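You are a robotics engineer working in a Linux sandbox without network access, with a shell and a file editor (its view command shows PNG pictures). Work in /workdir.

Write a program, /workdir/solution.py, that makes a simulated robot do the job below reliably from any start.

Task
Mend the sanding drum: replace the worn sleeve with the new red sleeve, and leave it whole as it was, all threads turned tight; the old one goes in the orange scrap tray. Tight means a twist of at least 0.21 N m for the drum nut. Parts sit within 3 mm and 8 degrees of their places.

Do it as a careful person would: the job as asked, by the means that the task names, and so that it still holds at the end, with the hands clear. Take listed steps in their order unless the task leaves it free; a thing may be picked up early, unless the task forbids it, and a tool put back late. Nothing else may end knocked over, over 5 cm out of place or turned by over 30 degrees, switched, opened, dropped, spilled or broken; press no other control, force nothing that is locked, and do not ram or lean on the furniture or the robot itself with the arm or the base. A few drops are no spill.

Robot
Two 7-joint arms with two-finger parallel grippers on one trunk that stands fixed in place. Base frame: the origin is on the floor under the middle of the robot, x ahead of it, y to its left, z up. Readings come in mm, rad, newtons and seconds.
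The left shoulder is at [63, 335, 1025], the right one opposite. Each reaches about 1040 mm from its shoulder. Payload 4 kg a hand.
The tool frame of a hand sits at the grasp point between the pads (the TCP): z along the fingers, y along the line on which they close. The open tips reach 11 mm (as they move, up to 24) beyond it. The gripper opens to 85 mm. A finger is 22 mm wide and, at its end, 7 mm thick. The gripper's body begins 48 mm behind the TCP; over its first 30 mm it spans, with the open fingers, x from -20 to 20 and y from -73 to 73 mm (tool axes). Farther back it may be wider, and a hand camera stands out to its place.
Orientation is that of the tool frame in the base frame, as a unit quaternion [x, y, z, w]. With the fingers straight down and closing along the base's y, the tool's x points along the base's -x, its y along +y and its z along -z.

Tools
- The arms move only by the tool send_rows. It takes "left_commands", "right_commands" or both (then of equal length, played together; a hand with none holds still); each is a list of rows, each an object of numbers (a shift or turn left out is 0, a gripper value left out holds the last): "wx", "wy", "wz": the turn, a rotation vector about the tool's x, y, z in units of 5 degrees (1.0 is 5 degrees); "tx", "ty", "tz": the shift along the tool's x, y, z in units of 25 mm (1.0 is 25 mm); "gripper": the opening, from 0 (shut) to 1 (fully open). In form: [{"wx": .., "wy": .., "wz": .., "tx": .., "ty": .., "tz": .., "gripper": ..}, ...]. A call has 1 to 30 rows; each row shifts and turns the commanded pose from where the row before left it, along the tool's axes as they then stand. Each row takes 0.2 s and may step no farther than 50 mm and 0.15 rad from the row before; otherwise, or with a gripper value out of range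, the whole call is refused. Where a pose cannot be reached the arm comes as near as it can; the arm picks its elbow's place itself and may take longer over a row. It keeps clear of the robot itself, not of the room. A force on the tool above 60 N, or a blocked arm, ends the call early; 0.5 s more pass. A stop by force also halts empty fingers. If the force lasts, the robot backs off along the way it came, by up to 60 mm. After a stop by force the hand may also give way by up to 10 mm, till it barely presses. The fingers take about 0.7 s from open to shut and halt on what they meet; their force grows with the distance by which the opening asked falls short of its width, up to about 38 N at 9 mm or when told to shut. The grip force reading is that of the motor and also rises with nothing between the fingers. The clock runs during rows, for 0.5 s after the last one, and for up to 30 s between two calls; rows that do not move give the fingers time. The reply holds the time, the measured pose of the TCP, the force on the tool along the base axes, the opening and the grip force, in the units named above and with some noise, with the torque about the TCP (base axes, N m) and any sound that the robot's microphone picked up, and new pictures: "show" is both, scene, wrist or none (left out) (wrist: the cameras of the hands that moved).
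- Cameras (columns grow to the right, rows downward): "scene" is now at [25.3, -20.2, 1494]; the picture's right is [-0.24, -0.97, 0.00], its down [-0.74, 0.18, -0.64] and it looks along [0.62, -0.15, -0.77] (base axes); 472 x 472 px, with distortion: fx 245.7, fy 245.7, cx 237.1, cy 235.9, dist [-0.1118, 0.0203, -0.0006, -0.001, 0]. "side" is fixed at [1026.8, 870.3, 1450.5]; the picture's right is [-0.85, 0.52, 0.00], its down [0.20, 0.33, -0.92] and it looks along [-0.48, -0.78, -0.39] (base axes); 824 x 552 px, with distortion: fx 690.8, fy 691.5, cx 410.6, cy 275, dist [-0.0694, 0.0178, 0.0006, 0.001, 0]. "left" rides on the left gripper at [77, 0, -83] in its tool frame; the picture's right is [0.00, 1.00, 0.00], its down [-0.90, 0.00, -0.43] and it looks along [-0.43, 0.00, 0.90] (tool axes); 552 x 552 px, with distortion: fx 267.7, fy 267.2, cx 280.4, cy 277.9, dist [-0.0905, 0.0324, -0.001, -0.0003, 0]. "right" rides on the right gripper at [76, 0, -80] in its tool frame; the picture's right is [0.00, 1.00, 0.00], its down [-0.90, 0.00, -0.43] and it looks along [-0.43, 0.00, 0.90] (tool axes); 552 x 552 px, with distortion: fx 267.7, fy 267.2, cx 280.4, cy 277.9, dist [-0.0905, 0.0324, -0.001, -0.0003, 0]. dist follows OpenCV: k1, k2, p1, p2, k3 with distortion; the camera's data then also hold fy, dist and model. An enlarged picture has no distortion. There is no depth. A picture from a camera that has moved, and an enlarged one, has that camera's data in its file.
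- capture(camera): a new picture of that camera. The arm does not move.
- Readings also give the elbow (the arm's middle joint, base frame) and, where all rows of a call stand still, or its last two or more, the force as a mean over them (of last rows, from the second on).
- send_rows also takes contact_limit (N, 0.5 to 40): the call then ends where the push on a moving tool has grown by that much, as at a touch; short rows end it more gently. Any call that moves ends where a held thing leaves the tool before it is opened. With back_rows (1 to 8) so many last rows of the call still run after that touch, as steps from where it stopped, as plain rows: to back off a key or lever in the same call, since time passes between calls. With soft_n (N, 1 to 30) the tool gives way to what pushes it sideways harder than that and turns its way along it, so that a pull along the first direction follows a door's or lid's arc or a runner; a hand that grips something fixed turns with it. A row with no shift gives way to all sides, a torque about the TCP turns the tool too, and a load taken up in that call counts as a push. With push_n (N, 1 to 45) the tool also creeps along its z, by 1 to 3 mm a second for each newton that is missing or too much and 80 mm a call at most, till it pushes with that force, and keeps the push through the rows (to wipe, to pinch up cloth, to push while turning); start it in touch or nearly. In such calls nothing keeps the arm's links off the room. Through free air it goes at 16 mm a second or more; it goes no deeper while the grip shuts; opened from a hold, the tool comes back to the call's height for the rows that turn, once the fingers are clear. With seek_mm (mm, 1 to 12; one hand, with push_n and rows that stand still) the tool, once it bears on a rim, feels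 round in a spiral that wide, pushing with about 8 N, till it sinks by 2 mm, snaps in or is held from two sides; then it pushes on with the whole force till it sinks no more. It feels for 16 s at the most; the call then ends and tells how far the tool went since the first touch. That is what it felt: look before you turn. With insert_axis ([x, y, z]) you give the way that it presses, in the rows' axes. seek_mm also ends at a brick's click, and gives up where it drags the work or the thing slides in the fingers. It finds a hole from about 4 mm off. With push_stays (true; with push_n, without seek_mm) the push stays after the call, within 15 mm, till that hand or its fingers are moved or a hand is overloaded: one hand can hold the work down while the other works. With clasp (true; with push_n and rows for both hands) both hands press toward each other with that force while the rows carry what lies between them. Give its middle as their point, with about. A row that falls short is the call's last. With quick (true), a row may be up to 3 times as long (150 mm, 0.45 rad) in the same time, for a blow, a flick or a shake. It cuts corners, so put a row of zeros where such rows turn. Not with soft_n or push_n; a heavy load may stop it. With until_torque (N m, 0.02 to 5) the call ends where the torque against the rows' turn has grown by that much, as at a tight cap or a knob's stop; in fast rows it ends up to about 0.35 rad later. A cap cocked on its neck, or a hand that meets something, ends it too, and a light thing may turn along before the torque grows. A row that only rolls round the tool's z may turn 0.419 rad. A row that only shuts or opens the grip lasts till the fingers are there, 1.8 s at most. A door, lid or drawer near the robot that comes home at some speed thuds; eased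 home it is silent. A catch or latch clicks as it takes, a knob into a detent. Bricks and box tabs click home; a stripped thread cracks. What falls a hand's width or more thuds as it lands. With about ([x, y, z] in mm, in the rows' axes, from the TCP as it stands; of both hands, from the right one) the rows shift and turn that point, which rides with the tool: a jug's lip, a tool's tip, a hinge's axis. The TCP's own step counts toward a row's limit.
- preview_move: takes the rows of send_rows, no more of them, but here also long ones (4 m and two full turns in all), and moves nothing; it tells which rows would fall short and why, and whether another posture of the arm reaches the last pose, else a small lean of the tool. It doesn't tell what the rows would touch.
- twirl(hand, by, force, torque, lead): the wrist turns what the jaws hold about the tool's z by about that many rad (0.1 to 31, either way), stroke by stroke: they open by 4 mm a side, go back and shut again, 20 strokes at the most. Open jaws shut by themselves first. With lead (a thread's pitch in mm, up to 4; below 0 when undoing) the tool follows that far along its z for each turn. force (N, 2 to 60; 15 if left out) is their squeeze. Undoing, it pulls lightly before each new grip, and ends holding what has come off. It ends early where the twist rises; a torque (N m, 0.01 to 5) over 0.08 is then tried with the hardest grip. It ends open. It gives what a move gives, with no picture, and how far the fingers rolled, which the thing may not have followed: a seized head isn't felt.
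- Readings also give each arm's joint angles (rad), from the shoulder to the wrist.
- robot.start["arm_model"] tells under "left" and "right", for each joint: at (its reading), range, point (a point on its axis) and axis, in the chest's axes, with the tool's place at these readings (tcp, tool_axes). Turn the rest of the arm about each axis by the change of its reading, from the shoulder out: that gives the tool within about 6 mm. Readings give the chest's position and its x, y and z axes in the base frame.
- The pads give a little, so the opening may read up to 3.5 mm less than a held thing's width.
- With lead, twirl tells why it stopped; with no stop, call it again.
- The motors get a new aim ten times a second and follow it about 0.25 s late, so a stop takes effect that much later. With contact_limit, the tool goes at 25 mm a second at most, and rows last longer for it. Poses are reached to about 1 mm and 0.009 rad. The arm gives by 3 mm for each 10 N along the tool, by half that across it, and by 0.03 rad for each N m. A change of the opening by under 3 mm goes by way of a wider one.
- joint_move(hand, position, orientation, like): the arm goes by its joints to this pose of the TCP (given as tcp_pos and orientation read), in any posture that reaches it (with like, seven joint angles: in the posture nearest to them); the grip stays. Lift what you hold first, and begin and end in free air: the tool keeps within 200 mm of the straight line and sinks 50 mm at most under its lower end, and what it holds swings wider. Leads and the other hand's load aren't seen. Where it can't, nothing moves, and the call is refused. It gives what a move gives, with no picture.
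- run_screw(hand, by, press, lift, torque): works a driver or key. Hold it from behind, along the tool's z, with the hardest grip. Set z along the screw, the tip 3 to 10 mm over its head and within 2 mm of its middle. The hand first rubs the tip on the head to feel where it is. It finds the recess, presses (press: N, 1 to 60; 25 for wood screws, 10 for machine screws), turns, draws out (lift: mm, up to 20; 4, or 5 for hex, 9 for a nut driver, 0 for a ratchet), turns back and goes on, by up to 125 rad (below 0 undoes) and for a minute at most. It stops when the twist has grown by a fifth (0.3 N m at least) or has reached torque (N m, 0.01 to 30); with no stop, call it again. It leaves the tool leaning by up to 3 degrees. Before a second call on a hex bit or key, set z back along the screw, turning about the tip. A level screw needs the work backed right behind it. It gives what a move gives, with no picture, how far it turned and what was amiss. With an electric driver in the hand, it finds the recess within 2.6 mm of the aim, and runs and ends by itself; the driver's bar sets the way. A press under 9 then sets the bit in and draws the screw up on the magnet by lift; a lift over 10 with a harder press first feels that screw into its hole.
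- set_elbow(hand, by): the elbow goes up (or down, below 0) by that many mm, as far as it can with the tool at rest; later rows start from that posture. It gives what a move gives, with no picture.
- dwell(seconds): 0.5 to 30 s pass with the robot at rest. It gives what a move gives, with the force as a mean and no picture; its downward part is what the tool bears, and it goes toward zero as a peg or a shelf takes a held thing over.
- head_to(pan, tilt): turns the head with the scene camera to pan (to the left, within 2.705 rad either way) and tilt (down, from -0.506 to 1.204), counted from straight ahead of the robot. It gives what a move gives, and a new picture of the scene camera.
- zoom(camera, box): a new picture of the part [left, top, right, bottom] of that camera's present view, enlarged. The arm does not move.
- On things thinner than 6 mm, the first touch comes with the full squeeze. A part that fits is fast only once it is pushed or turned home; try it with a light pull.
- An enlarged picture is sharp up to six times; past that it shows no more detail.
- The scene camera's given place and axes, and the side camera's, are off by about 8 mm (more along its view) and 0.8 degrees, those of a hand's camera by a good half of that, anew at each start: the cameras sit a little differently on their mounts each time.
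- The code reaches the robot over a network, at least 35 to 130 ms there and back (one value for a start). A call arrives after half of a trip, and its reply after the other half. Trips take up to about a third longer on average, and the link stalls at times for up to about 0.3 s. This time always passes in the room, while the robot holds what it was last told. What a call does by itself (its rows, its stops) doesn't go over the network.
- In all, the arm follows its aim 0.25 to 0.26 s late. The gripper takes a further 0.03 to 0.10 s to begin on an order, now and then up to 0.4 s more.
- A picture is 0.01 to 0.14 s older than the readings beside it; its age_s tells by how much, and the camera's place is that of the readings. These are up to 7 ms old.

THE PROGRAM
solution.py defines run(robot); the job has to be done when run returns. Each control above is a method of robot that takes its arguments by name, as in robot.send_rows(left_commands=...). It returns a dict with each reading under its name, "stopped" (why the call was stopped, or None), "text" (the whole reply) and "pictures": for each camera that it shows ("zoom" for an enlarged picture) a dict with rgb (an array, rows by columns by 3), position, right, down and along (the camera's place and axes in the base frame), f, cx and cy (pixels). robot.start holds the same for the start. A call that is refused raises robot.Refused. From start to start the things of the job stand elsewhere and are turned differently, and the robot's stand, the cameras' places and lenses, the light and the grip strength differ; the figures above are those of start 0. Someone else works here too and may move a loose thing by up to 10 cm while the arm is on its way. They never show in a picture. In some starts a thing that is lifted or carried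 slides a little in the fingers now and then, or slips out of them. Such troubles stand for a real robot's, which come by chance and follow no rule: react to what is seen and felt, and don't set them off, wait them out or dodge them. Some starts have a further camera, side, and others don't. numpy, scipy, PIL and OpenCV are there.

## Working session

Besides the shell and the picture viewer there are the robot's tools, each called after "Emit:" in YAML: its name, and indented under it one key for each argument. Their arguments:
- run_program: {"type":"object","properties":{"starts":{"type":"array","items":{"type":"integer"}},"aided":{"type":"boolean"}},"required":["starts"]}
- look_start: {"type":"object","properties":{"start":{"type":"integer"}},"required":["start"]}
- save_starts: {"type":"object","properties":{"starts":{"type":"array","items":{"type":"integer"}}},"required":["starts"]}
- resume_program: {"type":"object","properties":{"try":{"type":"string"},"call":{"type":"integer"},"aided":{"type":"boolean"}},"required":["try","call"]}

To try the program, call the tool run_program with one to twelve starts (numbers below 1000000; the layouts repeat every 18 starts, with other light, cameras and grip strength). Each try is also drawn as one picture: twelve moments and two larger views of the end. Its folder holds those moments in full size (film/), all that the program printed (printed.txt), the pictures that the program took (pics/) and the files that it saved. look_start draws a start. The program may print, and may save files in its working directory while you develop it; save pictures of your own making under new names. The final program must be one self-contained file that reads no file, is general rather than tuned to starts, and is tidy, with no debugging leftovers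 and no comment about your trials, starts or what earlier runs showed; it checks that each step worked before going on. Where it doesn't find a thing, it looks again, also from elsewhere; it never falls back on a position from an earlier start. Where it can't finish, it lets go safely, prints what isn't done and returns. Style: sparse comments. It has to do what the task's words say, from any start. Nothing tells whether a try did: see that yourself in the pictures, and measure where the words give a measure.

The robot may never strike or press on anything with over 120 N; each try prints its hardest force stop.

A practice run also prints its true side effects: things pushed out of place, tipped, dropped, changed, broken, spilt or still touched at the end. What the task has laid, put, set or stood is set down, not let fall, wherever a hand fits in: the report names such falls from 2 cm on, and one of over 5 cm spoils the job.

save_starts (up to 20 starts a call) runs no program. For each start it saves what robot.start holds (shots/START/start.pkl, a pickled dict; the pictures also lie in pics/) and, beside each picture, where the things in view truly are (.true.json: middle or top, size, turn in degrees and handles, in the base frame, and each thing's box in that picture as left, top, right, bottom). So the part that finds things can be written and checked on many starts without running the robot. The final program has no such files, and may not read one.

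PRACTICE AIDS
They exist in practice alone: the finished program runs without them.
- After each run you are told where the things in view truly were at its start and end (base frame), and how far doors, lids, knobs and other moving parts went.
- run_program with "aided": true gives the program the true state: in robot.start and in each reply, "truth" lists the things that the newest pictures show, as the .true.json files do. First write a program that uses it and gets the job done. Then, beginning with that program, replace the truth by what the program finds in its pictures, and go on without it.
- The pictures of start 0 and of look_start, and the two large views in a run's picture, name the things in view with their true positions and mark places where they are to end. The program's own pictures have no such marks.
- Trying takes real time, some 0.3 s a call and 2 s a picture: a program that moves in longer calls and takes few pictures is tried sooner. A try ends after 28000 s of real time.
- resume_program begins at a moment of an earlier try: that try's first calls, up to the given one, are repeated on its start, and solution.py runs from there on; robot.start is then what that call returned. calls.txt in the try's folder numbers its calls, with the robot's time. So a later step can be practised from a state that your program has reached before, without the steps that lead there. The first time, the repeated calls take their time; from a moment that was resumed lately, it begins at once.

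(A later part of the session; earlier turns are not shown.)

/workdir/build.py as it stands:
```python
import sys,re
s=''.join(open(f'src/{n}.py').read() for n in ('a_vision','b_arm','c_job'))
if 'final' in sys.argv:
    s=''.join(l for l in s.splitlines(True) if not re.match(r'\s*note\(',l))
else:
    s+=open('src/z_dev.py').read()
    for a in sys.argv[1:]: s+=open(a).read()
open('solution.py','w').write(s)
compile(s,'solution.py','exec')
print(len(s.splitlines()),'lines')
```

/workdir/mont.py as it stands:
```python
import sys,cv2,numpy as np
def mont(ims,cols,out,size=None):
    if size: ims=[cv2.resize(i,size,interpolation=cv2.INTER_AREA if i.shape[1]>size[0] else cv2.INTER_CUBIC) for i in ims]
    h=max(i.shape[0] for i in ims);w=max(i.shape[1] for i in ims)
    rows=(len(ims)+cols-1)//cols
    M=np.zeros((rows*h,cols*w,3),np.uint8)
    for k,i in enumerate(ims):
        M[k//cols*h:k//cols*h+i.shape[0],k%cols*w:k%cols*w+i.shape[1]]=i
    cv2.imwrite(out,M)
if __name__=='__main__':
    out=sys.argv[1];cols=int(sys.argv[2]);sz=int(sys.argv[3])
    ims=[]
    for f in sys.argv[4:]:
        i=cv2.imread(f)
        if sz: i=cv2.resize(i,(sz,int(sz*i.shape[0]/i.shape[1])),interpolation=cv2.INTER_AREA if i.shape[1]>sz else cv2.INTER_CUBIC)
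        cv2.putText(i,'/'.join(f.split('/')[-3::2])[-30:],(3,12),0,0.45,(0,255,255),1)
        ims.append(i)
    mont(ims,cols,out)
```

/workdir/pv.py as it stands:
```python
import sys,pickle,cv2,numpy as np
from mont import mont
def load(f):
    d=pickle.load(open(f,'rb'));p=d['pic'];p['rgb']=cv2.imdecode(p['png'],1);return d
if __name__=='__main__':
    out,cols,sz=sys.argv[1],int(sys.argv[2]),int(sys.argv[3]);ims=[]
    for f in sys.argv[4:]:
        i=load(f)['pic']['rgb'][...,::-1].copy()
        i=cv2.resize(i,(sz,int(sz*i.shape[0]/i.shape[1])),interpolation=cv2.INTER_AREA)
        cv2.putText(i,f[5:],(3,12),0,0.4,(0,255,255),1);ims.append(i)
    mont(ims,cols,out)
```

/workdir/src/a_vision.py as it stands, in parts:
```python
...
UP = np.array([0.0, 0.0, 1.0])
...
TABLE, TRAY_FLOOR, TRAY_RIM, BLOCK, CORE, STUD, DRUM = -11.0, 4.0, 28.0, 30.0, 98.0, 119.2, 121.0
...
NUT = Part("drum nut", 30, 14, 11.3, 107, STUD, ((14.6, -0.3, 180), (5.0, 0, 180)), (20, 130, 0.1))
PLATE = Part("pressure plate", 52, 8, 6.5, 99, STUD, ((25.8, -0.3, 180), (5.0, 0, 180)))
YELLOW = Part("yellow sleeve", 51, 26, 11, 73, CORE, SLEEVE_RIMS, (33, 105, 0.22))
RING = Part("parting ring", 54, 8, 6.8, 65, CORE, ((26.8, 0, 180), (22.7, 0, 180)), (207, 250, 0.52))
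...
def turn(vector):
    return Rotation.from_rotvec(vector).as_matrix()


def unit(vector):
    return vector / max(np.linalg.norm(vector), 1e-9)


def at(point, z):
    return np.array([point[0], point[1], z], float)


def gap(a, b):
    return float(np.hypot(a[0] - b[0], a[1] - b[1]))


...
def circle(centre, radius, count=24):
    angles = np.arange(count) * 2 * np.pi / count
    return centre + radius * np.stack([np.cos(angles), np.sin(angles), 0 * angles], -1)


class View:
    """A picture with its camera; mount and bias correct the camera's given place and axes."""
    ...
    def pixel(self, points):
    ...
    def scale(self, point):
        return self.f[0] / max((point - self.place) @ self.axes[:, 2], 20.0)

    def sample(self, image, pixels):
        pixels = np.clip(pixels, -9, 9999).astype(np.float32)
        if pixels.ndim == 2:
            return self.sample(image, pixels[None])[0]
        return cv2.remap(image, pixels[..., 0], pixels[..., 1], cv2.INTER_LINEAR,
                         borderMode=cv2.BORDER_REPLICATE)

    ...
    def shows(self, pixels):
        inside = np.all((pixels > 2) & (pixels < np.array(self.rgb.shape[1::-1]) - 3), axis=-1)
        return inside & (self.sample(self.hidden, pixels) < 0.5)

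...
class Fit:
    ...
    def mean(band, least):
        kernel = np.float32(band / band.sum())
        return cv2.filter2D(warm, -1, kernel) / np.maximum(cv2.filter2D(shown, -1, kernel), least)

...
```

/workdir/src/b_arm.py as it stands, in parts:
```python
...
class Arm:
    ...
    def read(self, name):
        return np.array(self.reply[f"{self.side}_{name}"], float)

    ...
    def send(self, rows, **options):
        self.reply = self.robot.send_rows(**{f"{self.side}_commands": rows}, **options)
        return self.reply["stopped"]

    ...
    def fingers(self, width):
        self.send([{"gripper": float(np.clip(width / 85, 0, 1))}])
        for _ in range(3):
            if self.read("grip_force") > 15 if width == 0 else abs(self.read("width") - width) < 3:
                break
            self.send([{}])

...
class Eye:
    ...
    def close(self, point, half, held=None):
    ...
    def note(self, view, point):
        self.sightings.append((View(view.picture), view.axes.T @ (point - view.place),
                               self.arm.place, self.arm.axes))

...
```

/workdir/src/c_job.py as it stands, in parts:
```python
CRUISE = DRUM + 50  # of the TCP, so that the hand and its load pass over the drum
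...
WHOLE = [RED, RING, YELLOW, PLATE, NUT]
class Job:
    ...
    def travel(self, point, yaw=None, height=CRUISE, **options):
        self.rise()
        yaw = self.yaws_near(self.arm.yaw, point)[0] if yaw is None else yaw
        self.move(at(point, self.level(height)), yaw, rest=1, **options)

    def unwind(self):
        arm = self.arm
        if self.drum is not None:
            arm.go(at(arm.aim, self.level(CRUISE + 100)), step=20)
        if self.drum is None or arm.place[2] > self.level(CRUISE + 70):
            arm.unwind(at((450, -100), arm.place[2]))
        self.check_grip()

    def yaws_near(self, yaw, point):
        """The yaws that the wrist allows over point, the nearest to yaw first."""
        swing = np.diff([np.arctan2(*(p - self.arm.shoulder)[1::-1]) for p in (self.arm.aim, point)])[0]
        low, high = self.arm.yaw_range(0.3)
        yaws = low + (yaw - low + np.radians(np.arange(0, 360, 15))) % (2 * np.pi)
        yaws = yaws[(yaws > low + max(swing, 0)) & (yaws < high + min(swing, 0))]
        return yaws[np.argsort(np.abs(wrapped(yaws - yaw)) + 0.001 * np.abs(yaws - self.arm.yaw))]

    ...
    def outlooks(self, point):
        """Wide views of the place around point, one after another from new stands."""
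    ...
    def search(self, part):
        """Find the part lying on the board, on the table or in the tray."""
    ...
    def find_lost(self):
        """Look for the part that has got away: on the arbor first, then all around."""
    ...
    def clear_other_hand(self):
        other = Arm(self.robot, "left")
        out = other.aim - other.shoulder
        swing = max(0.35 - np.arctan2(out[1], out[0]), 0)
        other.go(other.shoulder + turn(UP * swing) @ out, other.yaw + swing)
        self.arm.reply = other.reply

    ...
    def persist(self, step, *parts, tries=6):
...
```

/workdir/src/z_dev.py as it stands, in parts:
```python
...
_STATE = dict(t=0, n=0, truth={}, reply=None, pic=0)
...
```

View /workdir/runs/022_start199/film.png

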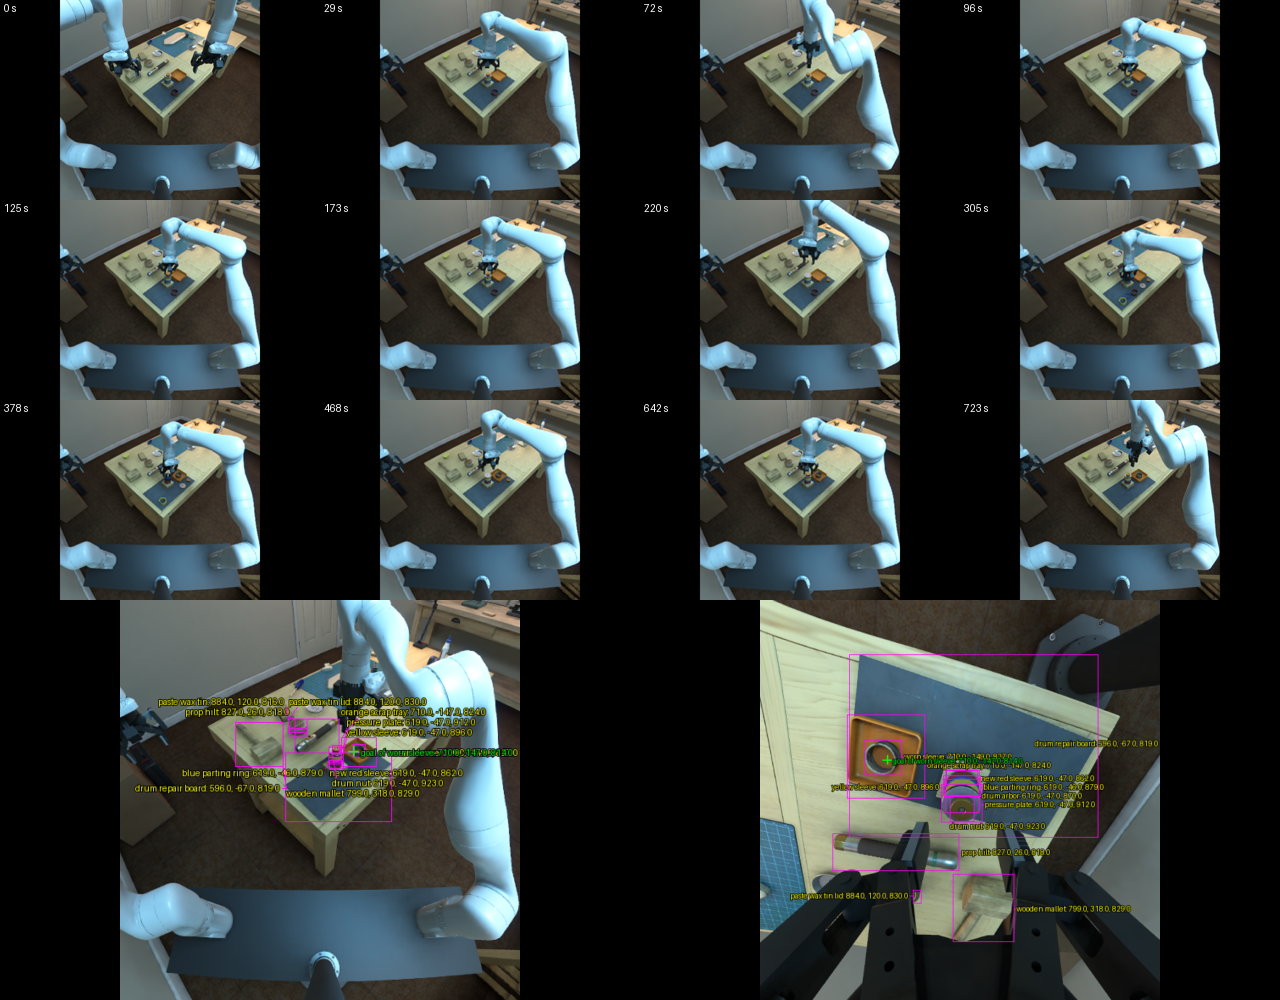

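```bash
cd /workdir && python - <<'E'
import re,glob
for run in sorted(glob.glob('runs/01[89]*')+glob.glob('runs/02[12]*')):
    try: L=open(run+'/log.txt').read().splitlines()
    except: continue
    out=[]
    for i,l in enumerate(L):
        m=re.search(r'>> grip (pressure plate|parting ring) \[\s*(\S+)\s+(\S+)\s+(\S+?)\s*\] (\S+)',l)
        if m:
            rest=[x for x in L[i+1:i+14]]
            j=[k for k,x in enumerate(rest) if 'left the fingers' in x]
            w=re.findall(r' w(\S+) g',rest[0]+rest[1])
            out.append(f"{m[1][:2]} x{float(m[2]):.1f} z{float(m[4]):.1f} w{m[5]}>{w[-1] if w else ''}{' DROP'+str(j[0]) if j else ''}")
    print(run[5:],' | '.join(o for o in out if o.startswith('pr') or 'DROP' in o))
E
grep -h "left the fingers" runs/*/log.txt | sed 's/.*TROUBLE//' | sort | uniq -c
```

```text
018_start25 pr x-0.1 z0.0 w51.4>51.4 | pr x-0.1 z0.5 w51.6>51.6
018_start28 pr x-0.8 z0.5 w51.1>51.1 | pr x-0.7 z0.5 w51.1>51.1
018_start31 pr x-0.4 z0.1 w51.9>51.9 | pa x-0.5 z-0.4 w53.7>53.7 DROP3 | pr x0.0 z0.3 w51.8>51.8
018_start32 pr x0.2 z0.4 w52.1>51.3 | pr x0.2 z0.8 w50.9>50.9
018_start33 
018_start34 pr x1.0 z0.4 w51.4>51.4 | pr x-0.3 z0.7 w51.4>51.4
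018_start35 pr x-0.6 z0.4 w51.3>51.3 | pr x0.2 z0.3 w51.4>51.4
018_start36 pr x0.9 z0.6 w51.1>51.1 | pr x-0.4 z0.6 w51.7>51.7
021_start106 pr x-0.2 z0.3 w51.2>51.2 | pr x0.2 z0.1 w51.0>51.0
021_start111 pr x0.1 z0.7 w51.5>51.5 | pr x-0.5 z0.5 w52.0>52.0
021_start37 pr x-0.5 z-0.1 w51.0>51.0
021_start38 pr x0.2 z0.3 w51.7>51.7 | pr x-0.2 z0.3 w51.5>51.5
021_start39 pr x0.5 z0.2 w50.9>50.9 | pr x0.9 z1.0 w51.9>51.9
021_start40 pr x0.7 z0.2 w51.9>51.9 | pr x-0.9 z0.5 w51.1>51.1
021_start41 pr x-0.1 z1.0 w50.8>50.8 | pr x-0.3 z1.0 w51.3>51.3
021_start42 pr x0.3 z-0.2 w52.1>52.1 | pr x-0.4 z1.0 w52.1>52.1
021_start44 pr x-0.3 z0.7 w52.0>52.0
021_start45 pr x-0.3 z0.6 w51.2>51.2 | pr x-0.2 z1.8 w51.3>0.0 DROP2 | pr x-0.3 z1.0 w50.6>50.6
021_start47 pr x0.6 z0.3 w52.1>52.1 | pr x-0.1 z0.3 w52.1>52.1
021_start48 pr x-0.0 z0.8 w50.6>50.6 | pr x-0.1 z0.0 w50.7>50.7
022_start199 pr x0.5 z-0.9 w51.3>51.3 | pr x-1.1 z-0.1 w51.7>0.2 DROP2 | pr x0.6 z0.5 w51.5>51.5
022_start200 pr x-0.6 z0.8 w51.9>51.9 | pr x-0.4 z-0.4 w51.5>51.5
022_start201 pr x0.1 z1.0 w51.2>51.2 | pr x-0.6 z-0.8 w51.1>0.0 DROP2 | pr x0.2 z0.2 w51.4>51.4
022_start202 pr x0.6 z1.0 w52.2>51.6 | pr x-0.0 z0.4 w51.6>51.6
022_start203 pr x-0.2 z0.3 w51.4>51.4 | pr x-0.8 z-0.5 w51.4>51.4
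022_start204 pr x0.1 z-0.1 w52.0>52.0 | pr x0.5 z0.9 w51.7>51.7
022_start205 pr x-0.3 z0.9 w52.2>52.2 | pr x-0.7 z0.9 w52.1>52.1
022_start206 pr x0.5 z-0.6 w51.9>51.9 | pr x-0.1 z-0.6 w52.1>52.1
022_start207 pr x-0.0 z0.3 w50.8>50.8 | pr x0.3 z0.7 w50.6>50.6
022_start208 pr x0.4 z0.7 w50.8>50.8 | pr x0.8 z0.4 w50.9>50.9
022_start209 pr x-0.5 z-0.5 w51.1>51.1 | pr x0.6 z1.3 w51.3>0.0 DROP2 | pr x0.1 z-0.2 w51.3>51.3
022_start210 pr x0.4 z-0.2 w50.8>50.8 | pr x-0.4 z0.0 w50.7>50.7
      4  the drum nut left the fingers
      2  the parting ring left the fingers
      7  the pressure plate left the fingers
```

```bash
cd /workdir && python - <<'E'
import re,glob,numpy as np
for run in sorted(glob.glob('runs/*')):
    try: T=open(run+'/log.txt').read()
    except: continue
    L=T.splitlines()
    m=re.findall(r'>> arbor \[(.*?)\]',T)
    for i,l in enumerate(L):
        if 'left the fingers' in l and 'TROUBLE' in l:
            d=np.array(m[0].split(),float) if m else np.zeros(3)
            k=max(j for j in range(i) if 'send_rows' in L[j])
            p=np.array(re.search(r'(\d+)r .*?\[(\S+), (\S+), (\S+)\] F',L[k]).groups(),float)
            f=next((x for x in L[i:] if '>> found' in x),'')
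            g=max([j for j in range(i) if '>> grip' in L[j] or '>> regrip' in L[j]] or [0])
            print(run[5:],l.split('TROUBLE')[1][:20],'rows',p[0],re.findall(r'in row \d+',L[k]),'rel',(p[1:]-d+[0,0,119]).round(),'|',f.split('found')[-1], '| grip at',re.match(r'\[.*?\]',L[g])[0],re.match(r'\[.*?\]',l)[0])
E
```

```text
014_start2  the pressure plate  rows 7.0 ['in row 7'] rel [  22. -164.  164.] |  pressure plate [ 531.72 -102.78  817.97] | grip at [248 389s] [251 393s]
014_start2  the drum nut left t rows 7.0 ['in row 7'] rel [ -33. -104.  169.] |  drum nut [482.91 -56.95 812.97] | grip at [288 438s] [291 441s]
014_start4  the parting ring le rows 6.0 ['in row 6'] rel [-80. -51.  58.] |  parting ring [573.91 -62.19 817.97] | grip at [141 280s] [147 290s]
014_start8  the pressure plate  rows 7.0 ['in row 7'] rel [-177.   47.  171.] |  pressure plate [300.   154.12 817.86] | grip at [266 455s] [269 459s]
016_start4  the pressure plate  rows 7.0 ['in row 7'] rel [  40. -172.  138.] |  pressure plate [ 693.23 -180.58  818.18] | grip at [237 454s] [239 456s]
018_start31  the parting ring le rows 11.0 ['in row 10'] rel [ 28.  42. 171.] |  parting ring [436.02  55.48 817.96] | grip at [198 353s] [201 359s]
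021_start37  the drum nut left t rows 30.0 ['in row 13'] rel [ 10. -50. 172.] |  drum nut [ 597.84 -149.14  824.06] | grip at [78 182s] [84 195s]
021_start39  the drum nut left t rows 8.0 [] rel [  40. -182.  173.] |  drum nut [ 584.31 -304.43  823.97] | grip at [79 162s] [86 181s]
021_start42  the drum nut left t rows 6.0 ['in row 6'] rel [  39. -181.   71.] |  drum nut [ 586.1  -227.48  824.16] | grip at [77 168s] [85 189s]
021_start45  the pressure plate  rows 7.0 ['in row 7'] rel [ -16. -122.  158.] |  pressure plate [ 573.26 -225.87  817.77] | grip at [255 427s] [257 430s]
022_start199  the pressure plate  rows 7.0 ['in row 7'] rel [ -16. -123.  151.] |  pressure plate [ 604.32 -166.74  818.26] | grip at [239 425s] [241 428s]
022_start201  the pressure plate  rows 7.0 ['in row 7'] rel [ -17. -116.  142.] |  pressure plate [ 531.84 -230.96  818.06] | grip at [234 401s] [236 404s]
022_start209  the pressure plate  rows 7.0 ['in row 7'] rel [ -93. -139.  149.] |  pressure plate [ 312.7  -155.22  818.07] | grip at [240 430s] [242 433s]
```

```bash
cd /workdir && ls; python - <<'E'
import json,glob
f=sorted(glob.glob('shots/100/pics/*right.true.json'))[0]
d=json.load(open(f))
d=d if isinstance(d,list) else d.get('things',d)
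for t in d[:3]: print(t)
E
```

```text
build.py
ctx.py
ed.py
keep
keep_022.py
lib0.py
lib1.py
mont.py
off.py
pics
pm.py
pv.py
runs
shots
slides.py
solution.py
src
start0
summ.py
t.png
t1.py
t2.py
t3.py
t4.py
t5.py
t6.py
truth.py
v
x_bare.py
x_prof.py
x_tight.py
x_tight2.py
{'name': 'new red sleeve', 'centre': [460.0, 75.0, 823.0], 'size': [51.0, 51.0, 26.0], 'yaw': 159.0, 'tilt': 0, 'foot_top_z': [810.0, 836.0], 'box': [392, 254, 426, 286]}
{'name': 'blue parting ring', 'centre': [583.0, -11.0, 879.0], 'size': [54.0, 54.0, 8.0], 'yaw': 135.0, 'tilt': 0, 'foot_top_z': [875.0, 883.0], 'box': [345, 333, 371, 356]}
{'name': 'yellow sleeve', 'centre': [583.0, -11.0, 896.0], 'size': [51.0, 51.0, 26.0], 'yaw': 135.0, 'tilt': 0, 'foot_top_z': [883.0, 909.0], 'box': [346, 337, 371, 359]}
```

```bash
cd /workdir && cat > x_drop.py <<'E'


def _truth(part):
    return next(v for k, v in _STATE["truth"].items() if part.name in k)


def _mend(self):
    self.clear_other_hand()
    self.unwind()
    self.persist(self.measure_drum, tries=3)
    self.persist(self.survey, tries=2)
    for part in WHOLE[:0:-1]:
        self.persist(self.park, part)
    rng = np.random.default_rng(int(self.drum[0] * 10))
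    parts = [NUT, PLATE, RING, YELLOW]
    for i in range(14):
        if not parts:
            break
        part = parts[i % len(parts)]
        try:
            self.persist(self.fetch, part, tries=2)
        except Trouble as t:
            print("no pick", part.name, t)
            parts.remove(part); self.lost = None
            continue
        way = unit(at(self.arm.aim - self.drum, 0))
        d = rng.uniform(8, 80)
        self.travel(self.drum + way * d)
        self.held = None
        self.arm.fingers(85)
        self.arm.send([{}] * 10)
        for k, view in zip(range(3), self.outlooks(self.drum - [40, 0, 0])):
            pass
        c, tilt, yaw = _truth(part)
        c = np.array(c, float)
        foot = c[2] - part.height / 2 - self.drum[2]
        flat = min(tilt, 180 - tilt) < 3 and min(abs(foot - f) for f in (0, TABLE, TRAY_FLOOR)) < 2
        print(f"{part.name[-6:]} d{d:.0f}: gap {gap(c, self.drum):.0f} foot {foot:.0f} tilt {tilt}", "" if flat else f"ODD {_STATE['n']}")
        note("DROP", part.name, d, c, tilt, flat)
        if flat:
            self.lost = part
            try:
                self.find_lost()
            except Trouble as t:
                print(t); parts.remove(part); self.lost = None
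        else:
            parts.remove(part)
            for swing in (0, -1.4, -2.8, -4.2):
                self.travel(c, self.yaws_near(swing, c)[0], max(CRUISE, c[2] - self.drum[2] + 60))
                self.eye.close(c, 60)
                note("ODDVIEW", part.name, c, tilt, self.eye.mount, self.eye.bias)


Job.mend = _mend
E
python build.py x_drop.py
```

```text
1364 lines
```

Emit:
run_program:
  starts: [3,7,11,14,16]
  aided: true

```text
start 3: the program ran to its end; ended at 373 s after 208 calls; force stops 0; side effects: sd plate on the floor; picture: runs/023_start3/film.png
truly, at the start (base frame, mm): new red sleeve middle [449.0, -128.0, 823.0], turned 159.0 degrees; blue parting ring middle [548.0, -117.0, 879.0], turned 135.0 degrees; yellow sleeve middle [548.0, -117.0, 896.0], turned 135.0 degrees; pressure plate middle [548.0, -117.0, 913.0], turned 135.0 degrees; drum nut middle [548.0, -117.0, 924.0], turned 135.0 degrees; worn sleeve middle [548.0, -117.0, 862.0], turned 135.0 degrees; scrap top [643.0, -212.0, 814.0], turned 135.0 degrees; drum arbor middle [548.0, -117.0, 870.0], turned 135.0 degrees; wooden mallet middle [728.0, 247.0, 829.0], turned -139.0 degrees; drum repair board middle [527.0, -138.0, 819.0], turned 135.0 degrees; hilt button middle [718.0, -10.0, 839.0], slid to -0.0 (shut 0.0, open 2.0); prop hilt middle [756.0, -44.0, 818.0], turned 138.0 degrees; orange scrap tray middle [643.0, -212.0, 824.0], turned 135.0 degrees
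truly, at the end (base frame, mm): new red sleeve middle [448.0, -129.0, 823.0], turned 159.0 degrees; blue parting ring middle [434.0, -18.0, 814.0], turned 139.0 degrees; yellow sleeve middle [376.0, -77.0, 823.0], turned 138.0 degrees; pressure plate middle [809.0, -2131.0, 26.0], turned 114.0 degrees; drum nut middle [563.0, -195.0, 817.0], turned -45.0 degrees; worn sleeve middle [547.0, -117.0, 862.0], turned 138.0 degrees; scrap top [647.0, -216.0, 814.0], turned 138.0 degrees; wooden mallet middle [728.0, 247.0, 829.0], turned -139.0 degrees
truly, parts that move: hilt button slides from 0 (shut) to 2 (open) mm: -0 at the start, -0 to -0 on the way, -0 at the end
um nut d74: gap 74 foot 0 tilt 0 
 plate d48: gap 2031 foot -788 tilt 90 ODD 201
Stopped: a move ended early: the arm fell short.
Not done: the worn sleeve is not in the tray; the drum is not seen whole with the red sleeve; the nut is not tightened.
calls 208 time 373.3

start 7: the program ran to its end; ended at 535 s after 319 calls; force stops 0; side effects: none; picture: runs/023_start7/film.png
truly, at the start (base frame, mm): new red sleeve middle [468.0, 125.0, 823.0], turned -15.0 degrees; blue parting ring middle [455.0, 30.0, 879.0], turned 90.0 degrees; yellow sleeve middle [455.0, 30.0, 896.0], turned 90.0 degrees; pressure plate middle [455.0, 30.0, 913.0], turned 90.0 degrees; drum nut middle [455.0, 30.0, 924.0], turned 90.0 degrees; worn sleeve middle [455.0, 30.0, 862.0], turned 90.0 degrees; scrap top [455.0, -105.0, 814.0], turned 90.0 degrees; drum arbor middle [455.0, 30.0, 870.0], turned 90.0 degrees; orange scrap tray middle [455.0, -105.0, 824.0], turned 90.0 degrees; drum repair board middle [425.0, 30.0, 819.0], turned 90.0 degrees; hilt button middle [651.0, -15.0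, 839.0], slid to -0.0 (shut 0.0, open 2.0); prop hilt middle [653.0, -66.0, 818.0], turned 93.0 degrees
truly, at the end (base frame, mm): new red sleeve middle [468.0, 125.0, 823.0], turned -15.0 degrees; blue parting ring middle [473.0, 97.0, 831.0], turned 104.0 degrees; yellow sleeve middle [352.0, 52.0, 836.0], turned 73.0 degrees; pressure plate middle [390.0, 12.0, 814.0], turned 50.0 degrees; drum nut middle [410.0, -23.0, 817.0], turned 149.0 degrees; worn sleeve middle [455.0, 29.0, 862.0], turned 94.0 degrees; scrap top [440.0, -93.0, 814.0], turned 90.0 degrees; drum arbor middle [455.0, 30.0, 870.0], turned 94.0 degrees; orange scrap tray middle [440.0, -93.0, 824.0], turned 90.0 degrees; drum repair board middle [425.0, 30.0, 819.0], turned 90.0 degrees; hilt button middle [651.0, -15.0, 839.0], slid to -0.0 (shut 0.0, open 2.0); prop hilt middle [653.0, -66.0, 818.0], turned 93.0 degrees; paste wax tin lid middle [760.0, -40.0, 830.0], turned 90.0 degrees; paste wax tin middle [760.0, -40.0, 816.0], turned 90.0 degrees
truly, parts that move: hilt button slides from 0 (shut) to 2 (open) mm: -0 at the start, -0 to -0 on the way, -0 at the end
um nut d76: gap 74 foot -0 tilt 0 
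 plate d53: gap 65 foot 15 tilt 38 ODD 199
sleeve d75: gap 106 foot 13 tilt 90 ODD 228
g ring d76: gap 70 foot 17 tilt 41 ODD 256
Trying again: the fingers met something beside the drum nut.
um nut d76: gap 78 foot -0 tilt 0 
Trying again: the fingers met something beside the drum nut.
no pick drum nut the fingers met something beside the drum nut
Not done: the worn sleeve is not in the tray; the drum is not seen whole with the red sleeve; the nut is not tightened.
calls 319 time 535.4

start 11: the program ran to its end; ended at 841 s after 496 calls; force stops 0; side effects: none; picture: runs/023_start11/film.png
truly, at the start (base frame, mm): new red sleeve middle [360.0, 128.0, 823.0], turned -23.0 degrees; blue parting ring middle [405.0, -20.0, 879.0], turned 90.0 degrees; yellow sleeve middle [405.0, -20.0, 896.0], turned 90.0 degrees; pressure plate middle [405.0, -20.0, 913.0], turned 90.0 degrees; drum nut middle [405.0, -20.0, 924.0], turned 90.0 degrees; worn sleeve middle [405.0, -20.0, 862.0], turned 90.0 degrees; scrap top [405.0, -155.0, 814.0], turned 90.0 degrees; drum arbor middle [405.0, -20.0, 870.0], turned 90.0 degrees; drum repair board middle [375.0, -20.0, 819.0], turned 90.0 degrees; orange scrap tray middle [405.0, -155.0, 824.0], turned 90.0 degrees; hilt button middle [601.0, -65.0, 839.0], slid to -0.0 (shut 0.0, open 2.0); wooden mallet middle [790.0, 110.0, 829.0], turned 176.0 degrees; prop hilt middle [603.0, -116.0, 818.0], turned 93.0 degrees; paste wax tin lid middle [710.0, -90.0, 830.0], turned 90.0 degrees
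truly, at the end (base frame, mm): new red sleeve middle [360.0, 128.0, 823.0], turned -23.0 degrees; blue parting ring middle [412.0, 51.0, 822.0], turned -13.0 degrees; yellow sleeve middle [340.0, -19.0, 836.0], turned 85.0 degrees; pressure plate middle [377.0, -83.0, 814.0], turned 80.0 degrees; drum nut middle [423.0, 63.0, 817.0], turned -123.0 degrees; worn sleeve middle [405.0, -21.0, 862.0], turned 96.0 degrees; scrap top [406.0, -163.0, 814.0], turned 92.0 degrees; drum arbor middle [405.0, -20.0, 870.0], turned 95.0 degrees; drum repair board middle [375.0, -20.0, 819.0], turned 90.0 degrees; orange scrap tray middle [406.0, -163.0, 824.0], turned 92.0 degrees; hilt button middle [601.0, -65.0, 839.0], slid to -0.0 (shut 0.0, open 2.0); prop hilt middle [603.0, -116.0, 818.0], turned 93.0 degrees; paste wax tin lid middle [710.0, -90.0, 830.0], turned 90.0 degrees
truly, parts that move: hilt button slides from 0 (shut) to 2 (open) mm: -0 at the start, -0 to -0 on the way, -0 at the end
um nut d22: gap 85 foot 0 tilt 0 
 plate d55: gap 56 foot 18 tilt 51 ODD 200
sleeve d31: gap 106 foot 0 tilt 180 
Trying again: the fingers met something beside the drum nut.
no pick drum nut the fingers met something beside the drum nut
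g ring d42: gap 71 foot 8 tilt 162 ODD 274
sleeve d58: gap 123 foot 0 tilt 0 
sleeve d65: gap 65 foot 0 tilt 0 
sleeve d46: gap 88 foot 0 tilt 180 
sleeve d62: gap 63 foot 0 tilt 180 
sleeve d39: gap 88 foot 0 tilt 0 
sleeve d41: gap 93 foot 0 tilt 180 
sleeve d48: gap 66 foot 13 tilt 90 ODD 486
Not done: the worn sleeve is not in the tray; the drum is not seen whole with the red sleeve; the nut is not tightened.
calls 496 time 840.7

start 14: the program ran to its end; ended at 692 s after 432 calls; force stops 0; side effects: sd nut was dropped, not set down; picture: runs/023_start14/film.png
truly, at the start (base frame, mm): new red sleeve middle [397.0, 116.0, 823.0], turned 94.0 degrees; blue parting ring middle [455.0, 30.0, 879.0], turned 90.0 degrees; yellow sleeve middle [455.0, 30.0, 896.0], turned 90.0 degrees; pressure plate middle [455.0, 30.0, 913.0], turned 90.0 degrees; drum nut middle [455.0, 30.0, 924.0], turned 90.0 degrees; worn sleeve middle [455.0, 30.0, 862.0], turned 90.0 degrees; scrap top [455.0, -105.0, 814.0], turned 90.0 degrees; drum arbor middle [455.0, 30.0, 870.0], turned 90.0 degrees; orange scrap tray middle [455.0, -105.0, 824.0], turned 90.0 degrees; drum repair board middle [425.0, 30.0, 819.0], turned 90.0 degrees; hilt button middle [651.0, -15.0, 839.0], slid to -0.0 (shut 0.0, open 2.0); prop hilt middle [653.0, -66.0, 818.0], turned 93.0 degrees
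truly, at the end (base frame, mm): new red sleeve middle [397.0, 117.0, 823.0], turned 95.0 degrees; blue parting ring middle [418.0, 111.0, 832.0], turned 53.0 degrees; yellow sleeve middle [378.0, 46.0, 823.0], turned 123.0 degrees; pressure plate middle [379.0, -5.0, 814.0], turned -162.0 degrees; drum nut middle [431.0, -22.0, 817.0], turned 173.0 degrees; worn sleeve middle [455.0, 30.0, 862.0], turned 95.0 degrees; scrap top [457.0, -140.0, 814.0], turned 104.0 degrees; drum arbor middle [455.0, 30.0, 870.0], turned 95.0 degrees; drum repair board middle [425.0, 30.0, 819.0], turned 90.0 degrees; orange scrap tray middle [457.0, -140.0, 824.0], turned 104.0 degrees; hilt button middle [651.0, -15.0, 839.0], slid to -0.0 (shut 0.0, open 2.0); prop hilt middle [653.0, -66.0, 818.0], turned 93.0 degrees; paste wax tin lid middle [760.0, -40.0, 830.0], turned 90.0 degrees; paste wax tin middle [760.0, -40.0, 816.0], turned 90.0 degrees; wooden mallet middle [840.0, 160.0, 829.0], turned 176.0 degrees
truly, parts that move: hilt button slides from 0 (shut) to 2 (open) mm: -0 at the start, -0 to -0 on the way, -0 at the end
um nut d55: gap 76 foot 0 tilt 180 
 plate d63: gap 78 foot 0 tilt 180 
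g ring d46: gap 90 foot 18 tilt 133 ODD 226
um nut d60: gap 59 foot 0 tilt 180 
 plate d38: gap 93 foot 0 tilt 0 
Trying again: the yellow sleeve is not where it was.
sleeve d77: gap 75 foot 4 tilt 10 ODD 330
um nut d77: gap 75 foot 0 tilt 180 
Trying again: the fingers met something beside the pressure plate.
no pick pressure plate the pressure plate was not gripped
um nut d58: gap 57 foot 0 tilt 180 
Trying again: the fingers met something beside the drum nut.
no pick drum nut the fingers met something beside the drum nut
Not done: the worn sleeve is not in the tray; the drum is not seen whole with the red sleeve; the nut is not tightened.
calls 432 time 692.5

start 16: the program ran to its end; ended at 873 s after 516 calls; force stops 0; side effects: sd plate on the floor; picture: runs/023_start16/film.png
truly, at the start (base frame, mm): new red sleeve middle [447.0, -13.0, 823.0], turned -38.0 degrees; blue parting ring middle [513.0, -81.0, 879.0], turned 135.0 degrees; yellow sleeve middle [513.0, -81.0, 896.0], turned 135.0 degrees; pressure plate middle [513.0, -81.0, 913.0], turned 135.0 degrees; drum nut middle [513.0, -81.0, 924.0], turned 135.0 degrees; worn sleeve middle [513.0, -81.0, 862.0], turned 135.0 degrees; scrap top [608.0, -177.0, 814.0], turned 135.0 degrees; drum arbor middle [513.0, -81.0, 870.0], turned 135.0 degrees; drum repair board middle [491.0, -103.0, 819.0], turned 135.0 degrees; hilt button middle [683.0, 25.0, 839.0], slid to -0.0 (shut 0.0, open 2.0); wooden mallet middle [693.0, 283.0, 829.0], turned -139.0 degrees; prop hilt middle [721.0, -9.0, 818.0], turned 138.0 degrees; orange scrap tray middle [608.0, -177.0, 824.0], turned 135.0 degrees; paste wax tin lid middle [778.0, 85.0, 830.0], turned 135.0 degrees; paste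 wax tin middle [778.0, 85.0, 816.0], turned 135.0 degrees
truly, at the end (base frame, mm): new red sleeve middle [447.0, -13.0, 823.0], turned -38.0 degrees; blue parting ring middle [474.0, -32.0, 842.0], turned 90.0 degrees; yellow sleeve middle [505.0, -90.0, 910.0], turned 123.0 degrees; pressure plate middle [-173.0, -905.0, 26.0], turned -143.0 degrees; drum nut middle [528.0, -130.0, 825.0], turned 45.0 degrees; worn sleeve middle [512.0, -81.0, 862.0], turned 140.0 degrees; scrap top [608.0, -177.0, 814.0], turned 135.0 degrees; drum arbor middle [512.0, -82.0, 870.0], turned 140.0 degrees; drum repair board middle [491.0, -103.0, 819.0], turned 135.0 degrees; orange scrap tray middle [608.0, -177.0, 824.0], turned 135.0 degrees; hilt button middle [683.0, 25.0, 839.0], slid to -0.0 (shut 0.0, open 2.0); prop hilt middle [721.0, -9.0, 818.0], turned 138.0 degrees; paste wax tin lid middle [778.0, 85.0, 830.0], turned 135.0 degrees; wooden mallet middle [693.0, 283.0, 829.0], turned -139.0 degrees; paste wax tin middle [778.0, 85.0, 816.0], turned 135.0 degrees
truly, parts that move: hilt button slides from 0 (shut) to 2 (open) mm: -0 at the start, -0 to -0 on the way, -0 at the end
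um nut d63: gap 63 foot 0 tilt 0 
 plate d52: gap 97 foot 0 tilt 180 
g ring d60: gap 63 foot 28 tilt 5 ODD 226
um nut d43: gap 51 foot 8 tilt 90 ODD 255
 plate d25: gap 1072 foot -788 tilt 90 ODD 282
Trying again: the yellow sleeve is not where it was.
sleeve d29: gap 84 foot 0 tilt 180 
sleeve d22: gap 80 foot 0 tilt 0 
sleeve d59: gap 63 foot 0 tilt 0 
sleeve d63: gap 65 foot 0 tilt 0 
sleeve d39: gap 92 foot 0 tilt 180 
sleeve d50: gap 115 foot 0 tilt 0 
sleeve d11: gap 12 foot 87 tilt 36 ODD 506
Not done: the worn sleeve is not in the tray; the drum is not seen whole with the red sleeve; the nut is not tightened.
calls 516 time 872.6
```

```bash
cd /workdir && python - <<'E'
import re,glob,subprocess
fs=[]
for run in sorted(glob.glob('runs/023*')):
    T=open(run+'/log.txt').read()
    ns=[int(n) for n in re.findall(r'\[(\d+) \d+s\] >> ODDVIEW',T)]
    for k in range(0,len(ns)-3,4): fs+= [f'{run}/p{ns[k]:04d}.pkl',f'{run}/p{ns[k+2]:04d}.pkl']
subprocess.run(['python','pv.py','t.png','6','280']+fs)
E
```

```text
(no output)
```

View /workdir/t.png

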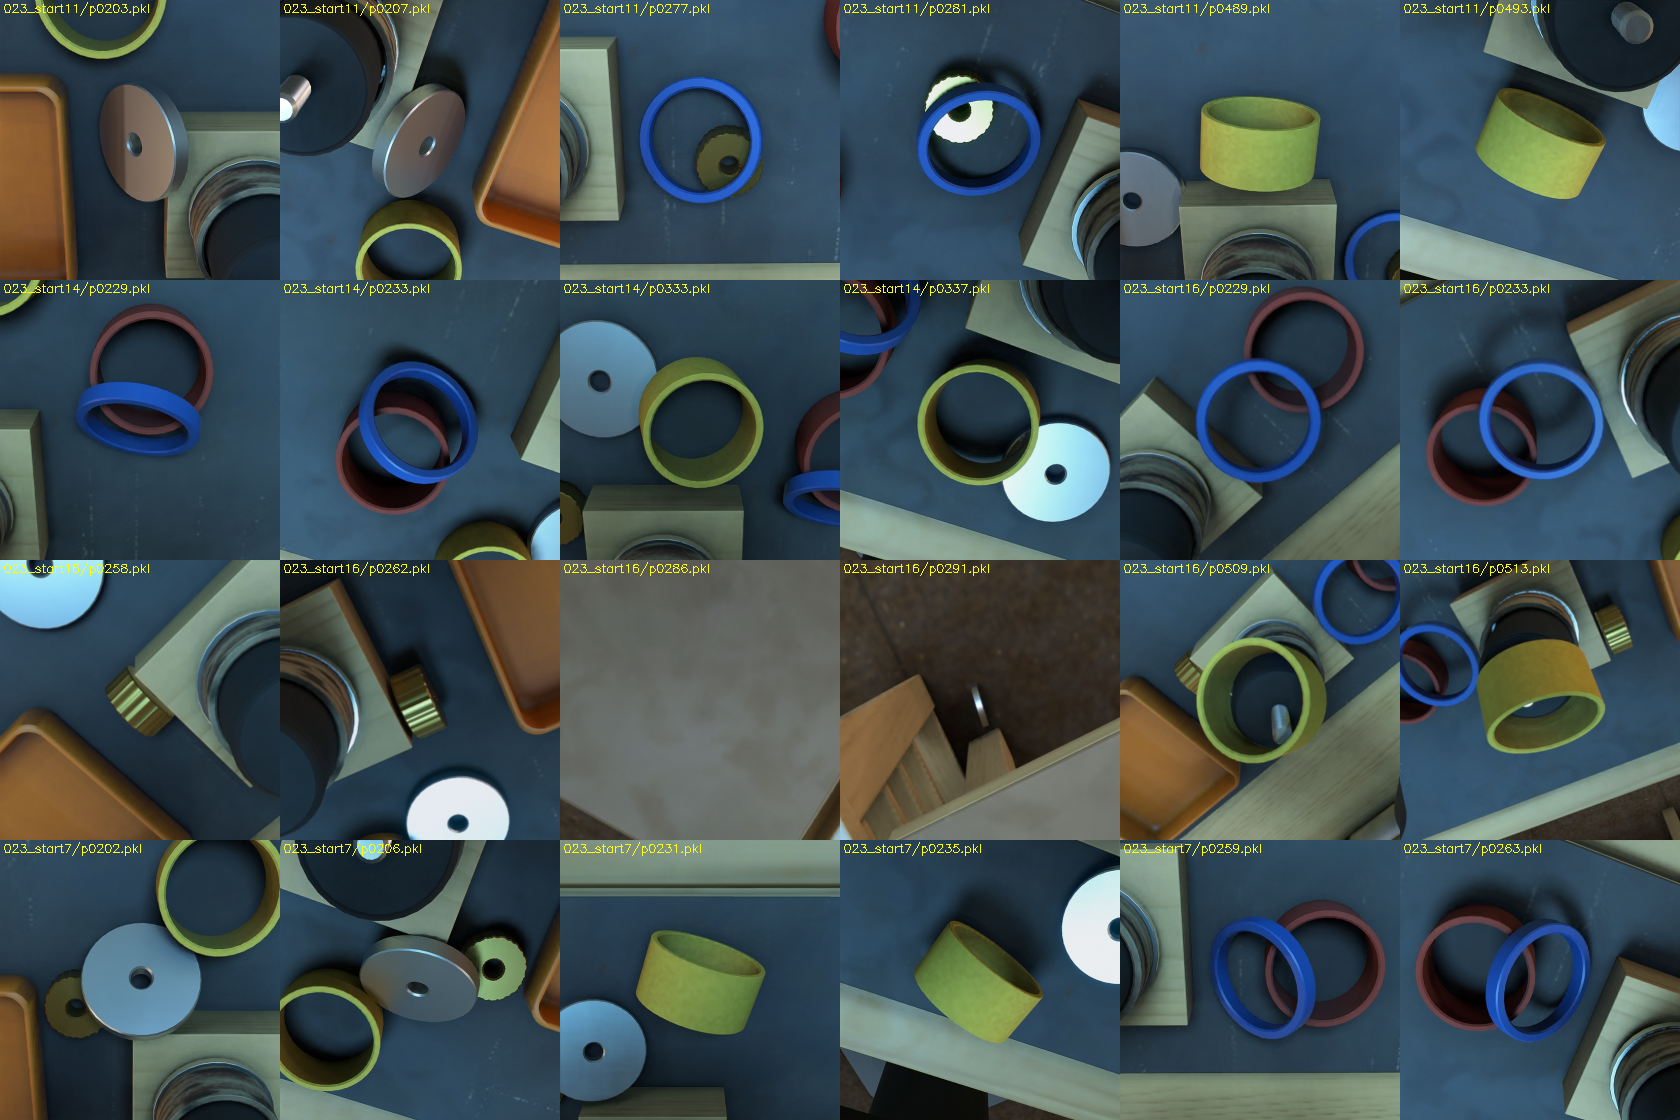

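```bash
cd /workdir && cat > x_askew_lib.py <<'E'
def edge_space(views, grid):
    """For each point a matrix S, such that t S t tells how well the views show an edge along t there."""
    space = 0
    step = grid[1, 0, 0, 0] - grid[0, 0, 0, 0]
    for view in views:
        pixels = view.pixel(grid).reshape(len(grid), -1, 2)
        tone = cv2.GaussianBlur(view.tone, (0, 0), 0.4 * step * view.scale(grid.mean((0, 1, 2))))
        slope = np.stack(np.gradient(view.sample(tone, pixels).reshape(grid.shape), axis=(0, 1, 2)), -1)
        across = np.swapaxes(slope, -1, -2) @ slope
        ray = np.float32(grid - view.place)
        ray /= np.linalg.norm(ray, axis=-1, keepdims=True)
        strength = np.einsum("...ii", across)[..., None, None]
        flat = np.eye(3, dtype=np.float32) - ray[..., None] * ray[..., None, :]
        space += view.shows(pixels).reshape(strength.shape) * (flat * strength - 2 * across) / (strength + EPS)
    return space.reshape(*grid.shape[:3], 9) / len(views)


def spot_askew(views, part, low, high, step, count=1):
    """The part's likeliest poses, at any tilt, with its centre between low and high: score, centre, axis."""
    margin = int(np.hypot(part.width, part.height) / 2 / step) + 1
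    size = np.ceil((high - low) / step).astype(int)
    grid = low + step * (np.moveaxis(np.indices(size + 2 * margin), 0, -1) - margin)
    space = edge_space(views, grid)
    scores, axes = np.full(size, -1.0), np.zeros((*size, 3))
    rings = round(RINGS / step)
    for tilt in np.linspace(0, np.pi / 2, rings + 1):
        for way in circle(np.zeros(3), 1, max(1, round(4 * rings * np.sin(tilt)))):
            axis = UP * np.cos(tilt) + way * np.sin(tilt)
            outward = circle(np.zeros(3), 1, 16) @ turn(np.cross(UP, way) * tilt).T
            score, total = 0, 0
            for rim, face in ((0, 1), (1, 1), (0, -1)):
                for out in outward:
                    weight = np.clip(0.4 + 2 * max(face * axis[2], out[2] - rim), 0, 1)
                    if weight:
                        cell = margin + np.round((axis * face * part.height / 2 + out * part.rims[rim][0]) / step).astype(int)
                        along = np.cross(axis, out)
                        score += space[tuple(map(slice, cell, cell + size))] @ np.float32(weight * np.outer(along, along).ravel())
                        total += weight * (1 - along[2] ** 2)
            better = score / total > scores
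            scores[better], axes[better] = score[better] / total, axis
    found = []
    for _ in range(count):
        cell = np.unravel_index(scores.argmax(), size)
        found.append((scores[cell], low + step * np.array(cell), axes[cell]))
        scores[tuple(slice(max(c - 6, 0), c + 7) for c in cell)] = -1
    return found
E
cat > x_askew.py <<'E'
import re,glob,sys,pickle,cv2,time,numpy as np
exec(open('src/a_vision.py').read()); exec(open('x_askew_lib.py').read())
from pv import load
np.set_printoptions(precision=2,suppress=True,linewidth=200)
EPS,RINGS=0.03,10
def cases():
    for run in sorted(glob.glob('runs/023*')):
        T=open(run+'/log.txt').read()
        m=re.search(r'calibrated \[(.*?)\] \[.*?\] \[(.*?)\] \[(.*?)\]',T)
        top,mount,bias=[np.array(s.split(),float) for s in m.groups()]
        caps=[int(n) for n in re.findall(r'\[(\d+) \d+s\] capture',T)]
        odd=[int(n) for n in re.findall(r'\[(\d+) \d+s\] >> ODDVIEW',T)]
        for n,name,c,tilt in re.findall(r'\[(\d+) \d+s\] >> DROP (.*?) [\d.]+ \[(.*?)\] (\d+) False',T):
            n=int(n);c=np.array(c.split(),float)
            if c[2]<700: continue
            part=next(p for p in (NUT,PLATE,RING,YELLOW) if p.name==name)
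            V=lambda k:View(load(f'{run}/p{k:04d}.pkl')['pic'],mount,bias)
            yield run[9:],n,part,c,int(tilt),top-UP*DRUM,[V(k) for k in caps if k<=n][-3:],[V(k) for k in [o for o in odd if o>n][:4]]
if __name__=='__main__':
  for run,n,part,c,tilt,drum,wide,close in cases():
    print(run,n,part.name,c,tilt)
    if 'w' in sys.argv[1]:
        t=time.time()
        f=spot_askew(wide,part,drum+[-150,-150,0],drum+[150,150,42],2.0,8)
        print('  wide %.0fs'%(time.time()-t),[f"{s:.2f}/{np.linalg.norm(p-c):.0f}/{np.degrees(np.arccos(a[2])):.0f}" for s,p,a in f])
    if 'c' in sys.argv[1]:
        t=time.time()
        f=spot_askew(close[:3],part,c-[10,9,12],c+[8,9,10],1.0,3)
        print('  close %.0fs'%(time.time()-t),[f"{s:.2f} {p-c} {np.degrees(np.arccos(a[2])):.0f}" for s,p,a in f])
E
time python x_askew.py wc
```

```text
start11 200 pressure plate [377. -68. 832.] 51
  wide 25s ['0.88/85/90', '0.87/98/90', '0.85/85/90', '0.85/140/36', '0.84/124/72', '0.84/134/72', '0.83/104/90', '0.83/70/90']
  close 4s ['0.66 [ 0. -9. -8.] 90', '0.62 [ 7. -9. -6.] 90', '0.62 [ 1. -6.  4.] 81']
start11 274 parting ring [412.  51. 822.] 162
  wide 28s ['1.05/93/54', '0.96/147/36', '0.95/4/36', '0.95/94/36', '0.90/92/54', '0.89/148/36', '0.88/14/36', '0.87/212/90']
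  close 4s ['0.87 [ 1.  1. -2.] 27', '0.84 [  4.   0. -11.] 36', '0.80 [0. 0. 5.] 18']
start11 486 yellow sleeve [340. -19. 836.] 90
  wide 24s ['0.94/149/36', '0.90/110/36', '0.88/150/54', '0.86/149/54', '0.83/104/36', '0.81/96/90', '0.80/90/90', '0.80/144/90']
  close 4s ['0.71 [0. 0. 1.] 90', '0.55 [ 0. -8.  1.] 90', '0.55 [ 1.  7. -1.] 90']
start14 226 parting ring [418. 112. 832.] 133
  wide 23s ['0.96/97/36', '0.92/93/36', '0.87/13/54', '0.87/113/18', '0.84/4/54', '0.83/242/90', '0.82/203/72', '0.82/206/72']
  close 4s ['0.81 [ 0. -1. -2.] 45', '0.74 [ 2. -2. -9.] 45', '0.71 [-1.  0.  5.] 45']
start14 330 yellow sleeve [382.  46. 827.] 10
  wide 29s ['0.92/8/18', '0.86/77/54', '0.85/72/54', '0.80/8/0', '0.76/52/18', '0.73/213/72', '0.72/133/72', '0.70/203/72']
  close 4s ['0.91 [-1. -1. -1.] 18', '0.89 [ 0. -1. -8.] 9', '0.80 [  7.  -3. -11.] 27']
start16 226 parting ring [474. -32. 842.] 5
  wide 25s ['0.95/127/36', '0.91/142/18', '0.90/2/18', '0.90/131/36', '0.86/122/54', '0.85/12/18', '0.85/205/90', '0.83/206/90']
  close 4s ['0.93 [ 0. -1.  0.] 18', '0.82 [ 1. -2. -7.] 9', '0.76 [0. 0. 7.] 18']
start16 255 drum nut [ 528. -130.  825.] 90
  wide 21s ['0.86/97/90', '0.85/75/90', '0.85/130/72', '0.85/78/90', '0.83/114/90', '0.83/117/90', '0.83/95/90', '0.83/132/72']
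  close 3s ['0.62 [6. 0. 1.] 72', '0.58 [3. 0. 9.] 72', '0.57 [-7. -5.  3.] 72']
start16 506 yellow sleeve [505. -90. 910.] 36
  wide 26s ['0.81/93/18', '0.79/106/18', '0.77/191/72', '0.74/176/72', '0.74/165/72', '0.72/189/72', '0.72/118/72', '0.72/147/72']
  close 4s ['0.80 [0. 0. 1.] 36', '0.62 [-1. -1. -6.] 36', '0.59 [1. 3. 8.] 45']
start7 199 pressure plate [399.  -3. 829.] 38
  wide 25s ['0.89/98/90', '0.87/112/90', '0.87/91/90', '0.84/105/90', '0.83/142/72', '0.83/173/72', '0.83/160/72', '0.83/151/72']
  close 4s ['0.81 [ 0. -1.  1.] 36', '0.59 [ 0. -1.  8.] 36', '0.56 [ 3. -2. -6.] 36']
start7 228 yellow sleeve [352.  52. 836.] 90
  wide 27s ['0.92/141/36', '0.85/135/36', '0.85/149/36', '0.81/4/90', '0.79/68/18', '0.79/241/72', '0.76/231/72', '0.74/200/72']
  close 4s ['0.74 [0. 0. 3.] 90', '0.53 [-2. -7.  2.] 90', '0.48 [-9. -3.  4.] 72']
start7 256 parting ring [474.  97. 831.] 41
  wide 25s ['0.92/4/54', '0.87/213/90', '0.85/205/90', '0.85/229/90', '0.85/12/54', '0.84/200/90', '0.84/198/72', '0.83/212/72']
  close 5s ['0.76 [-1.  0.  3.] 45', '0.67 [  1.  -9. -10.] 72', '0.64 [-1. -7.  1.] 72']
real	5m27.134s
user	5m20.293s
sys	0m7.015s
```

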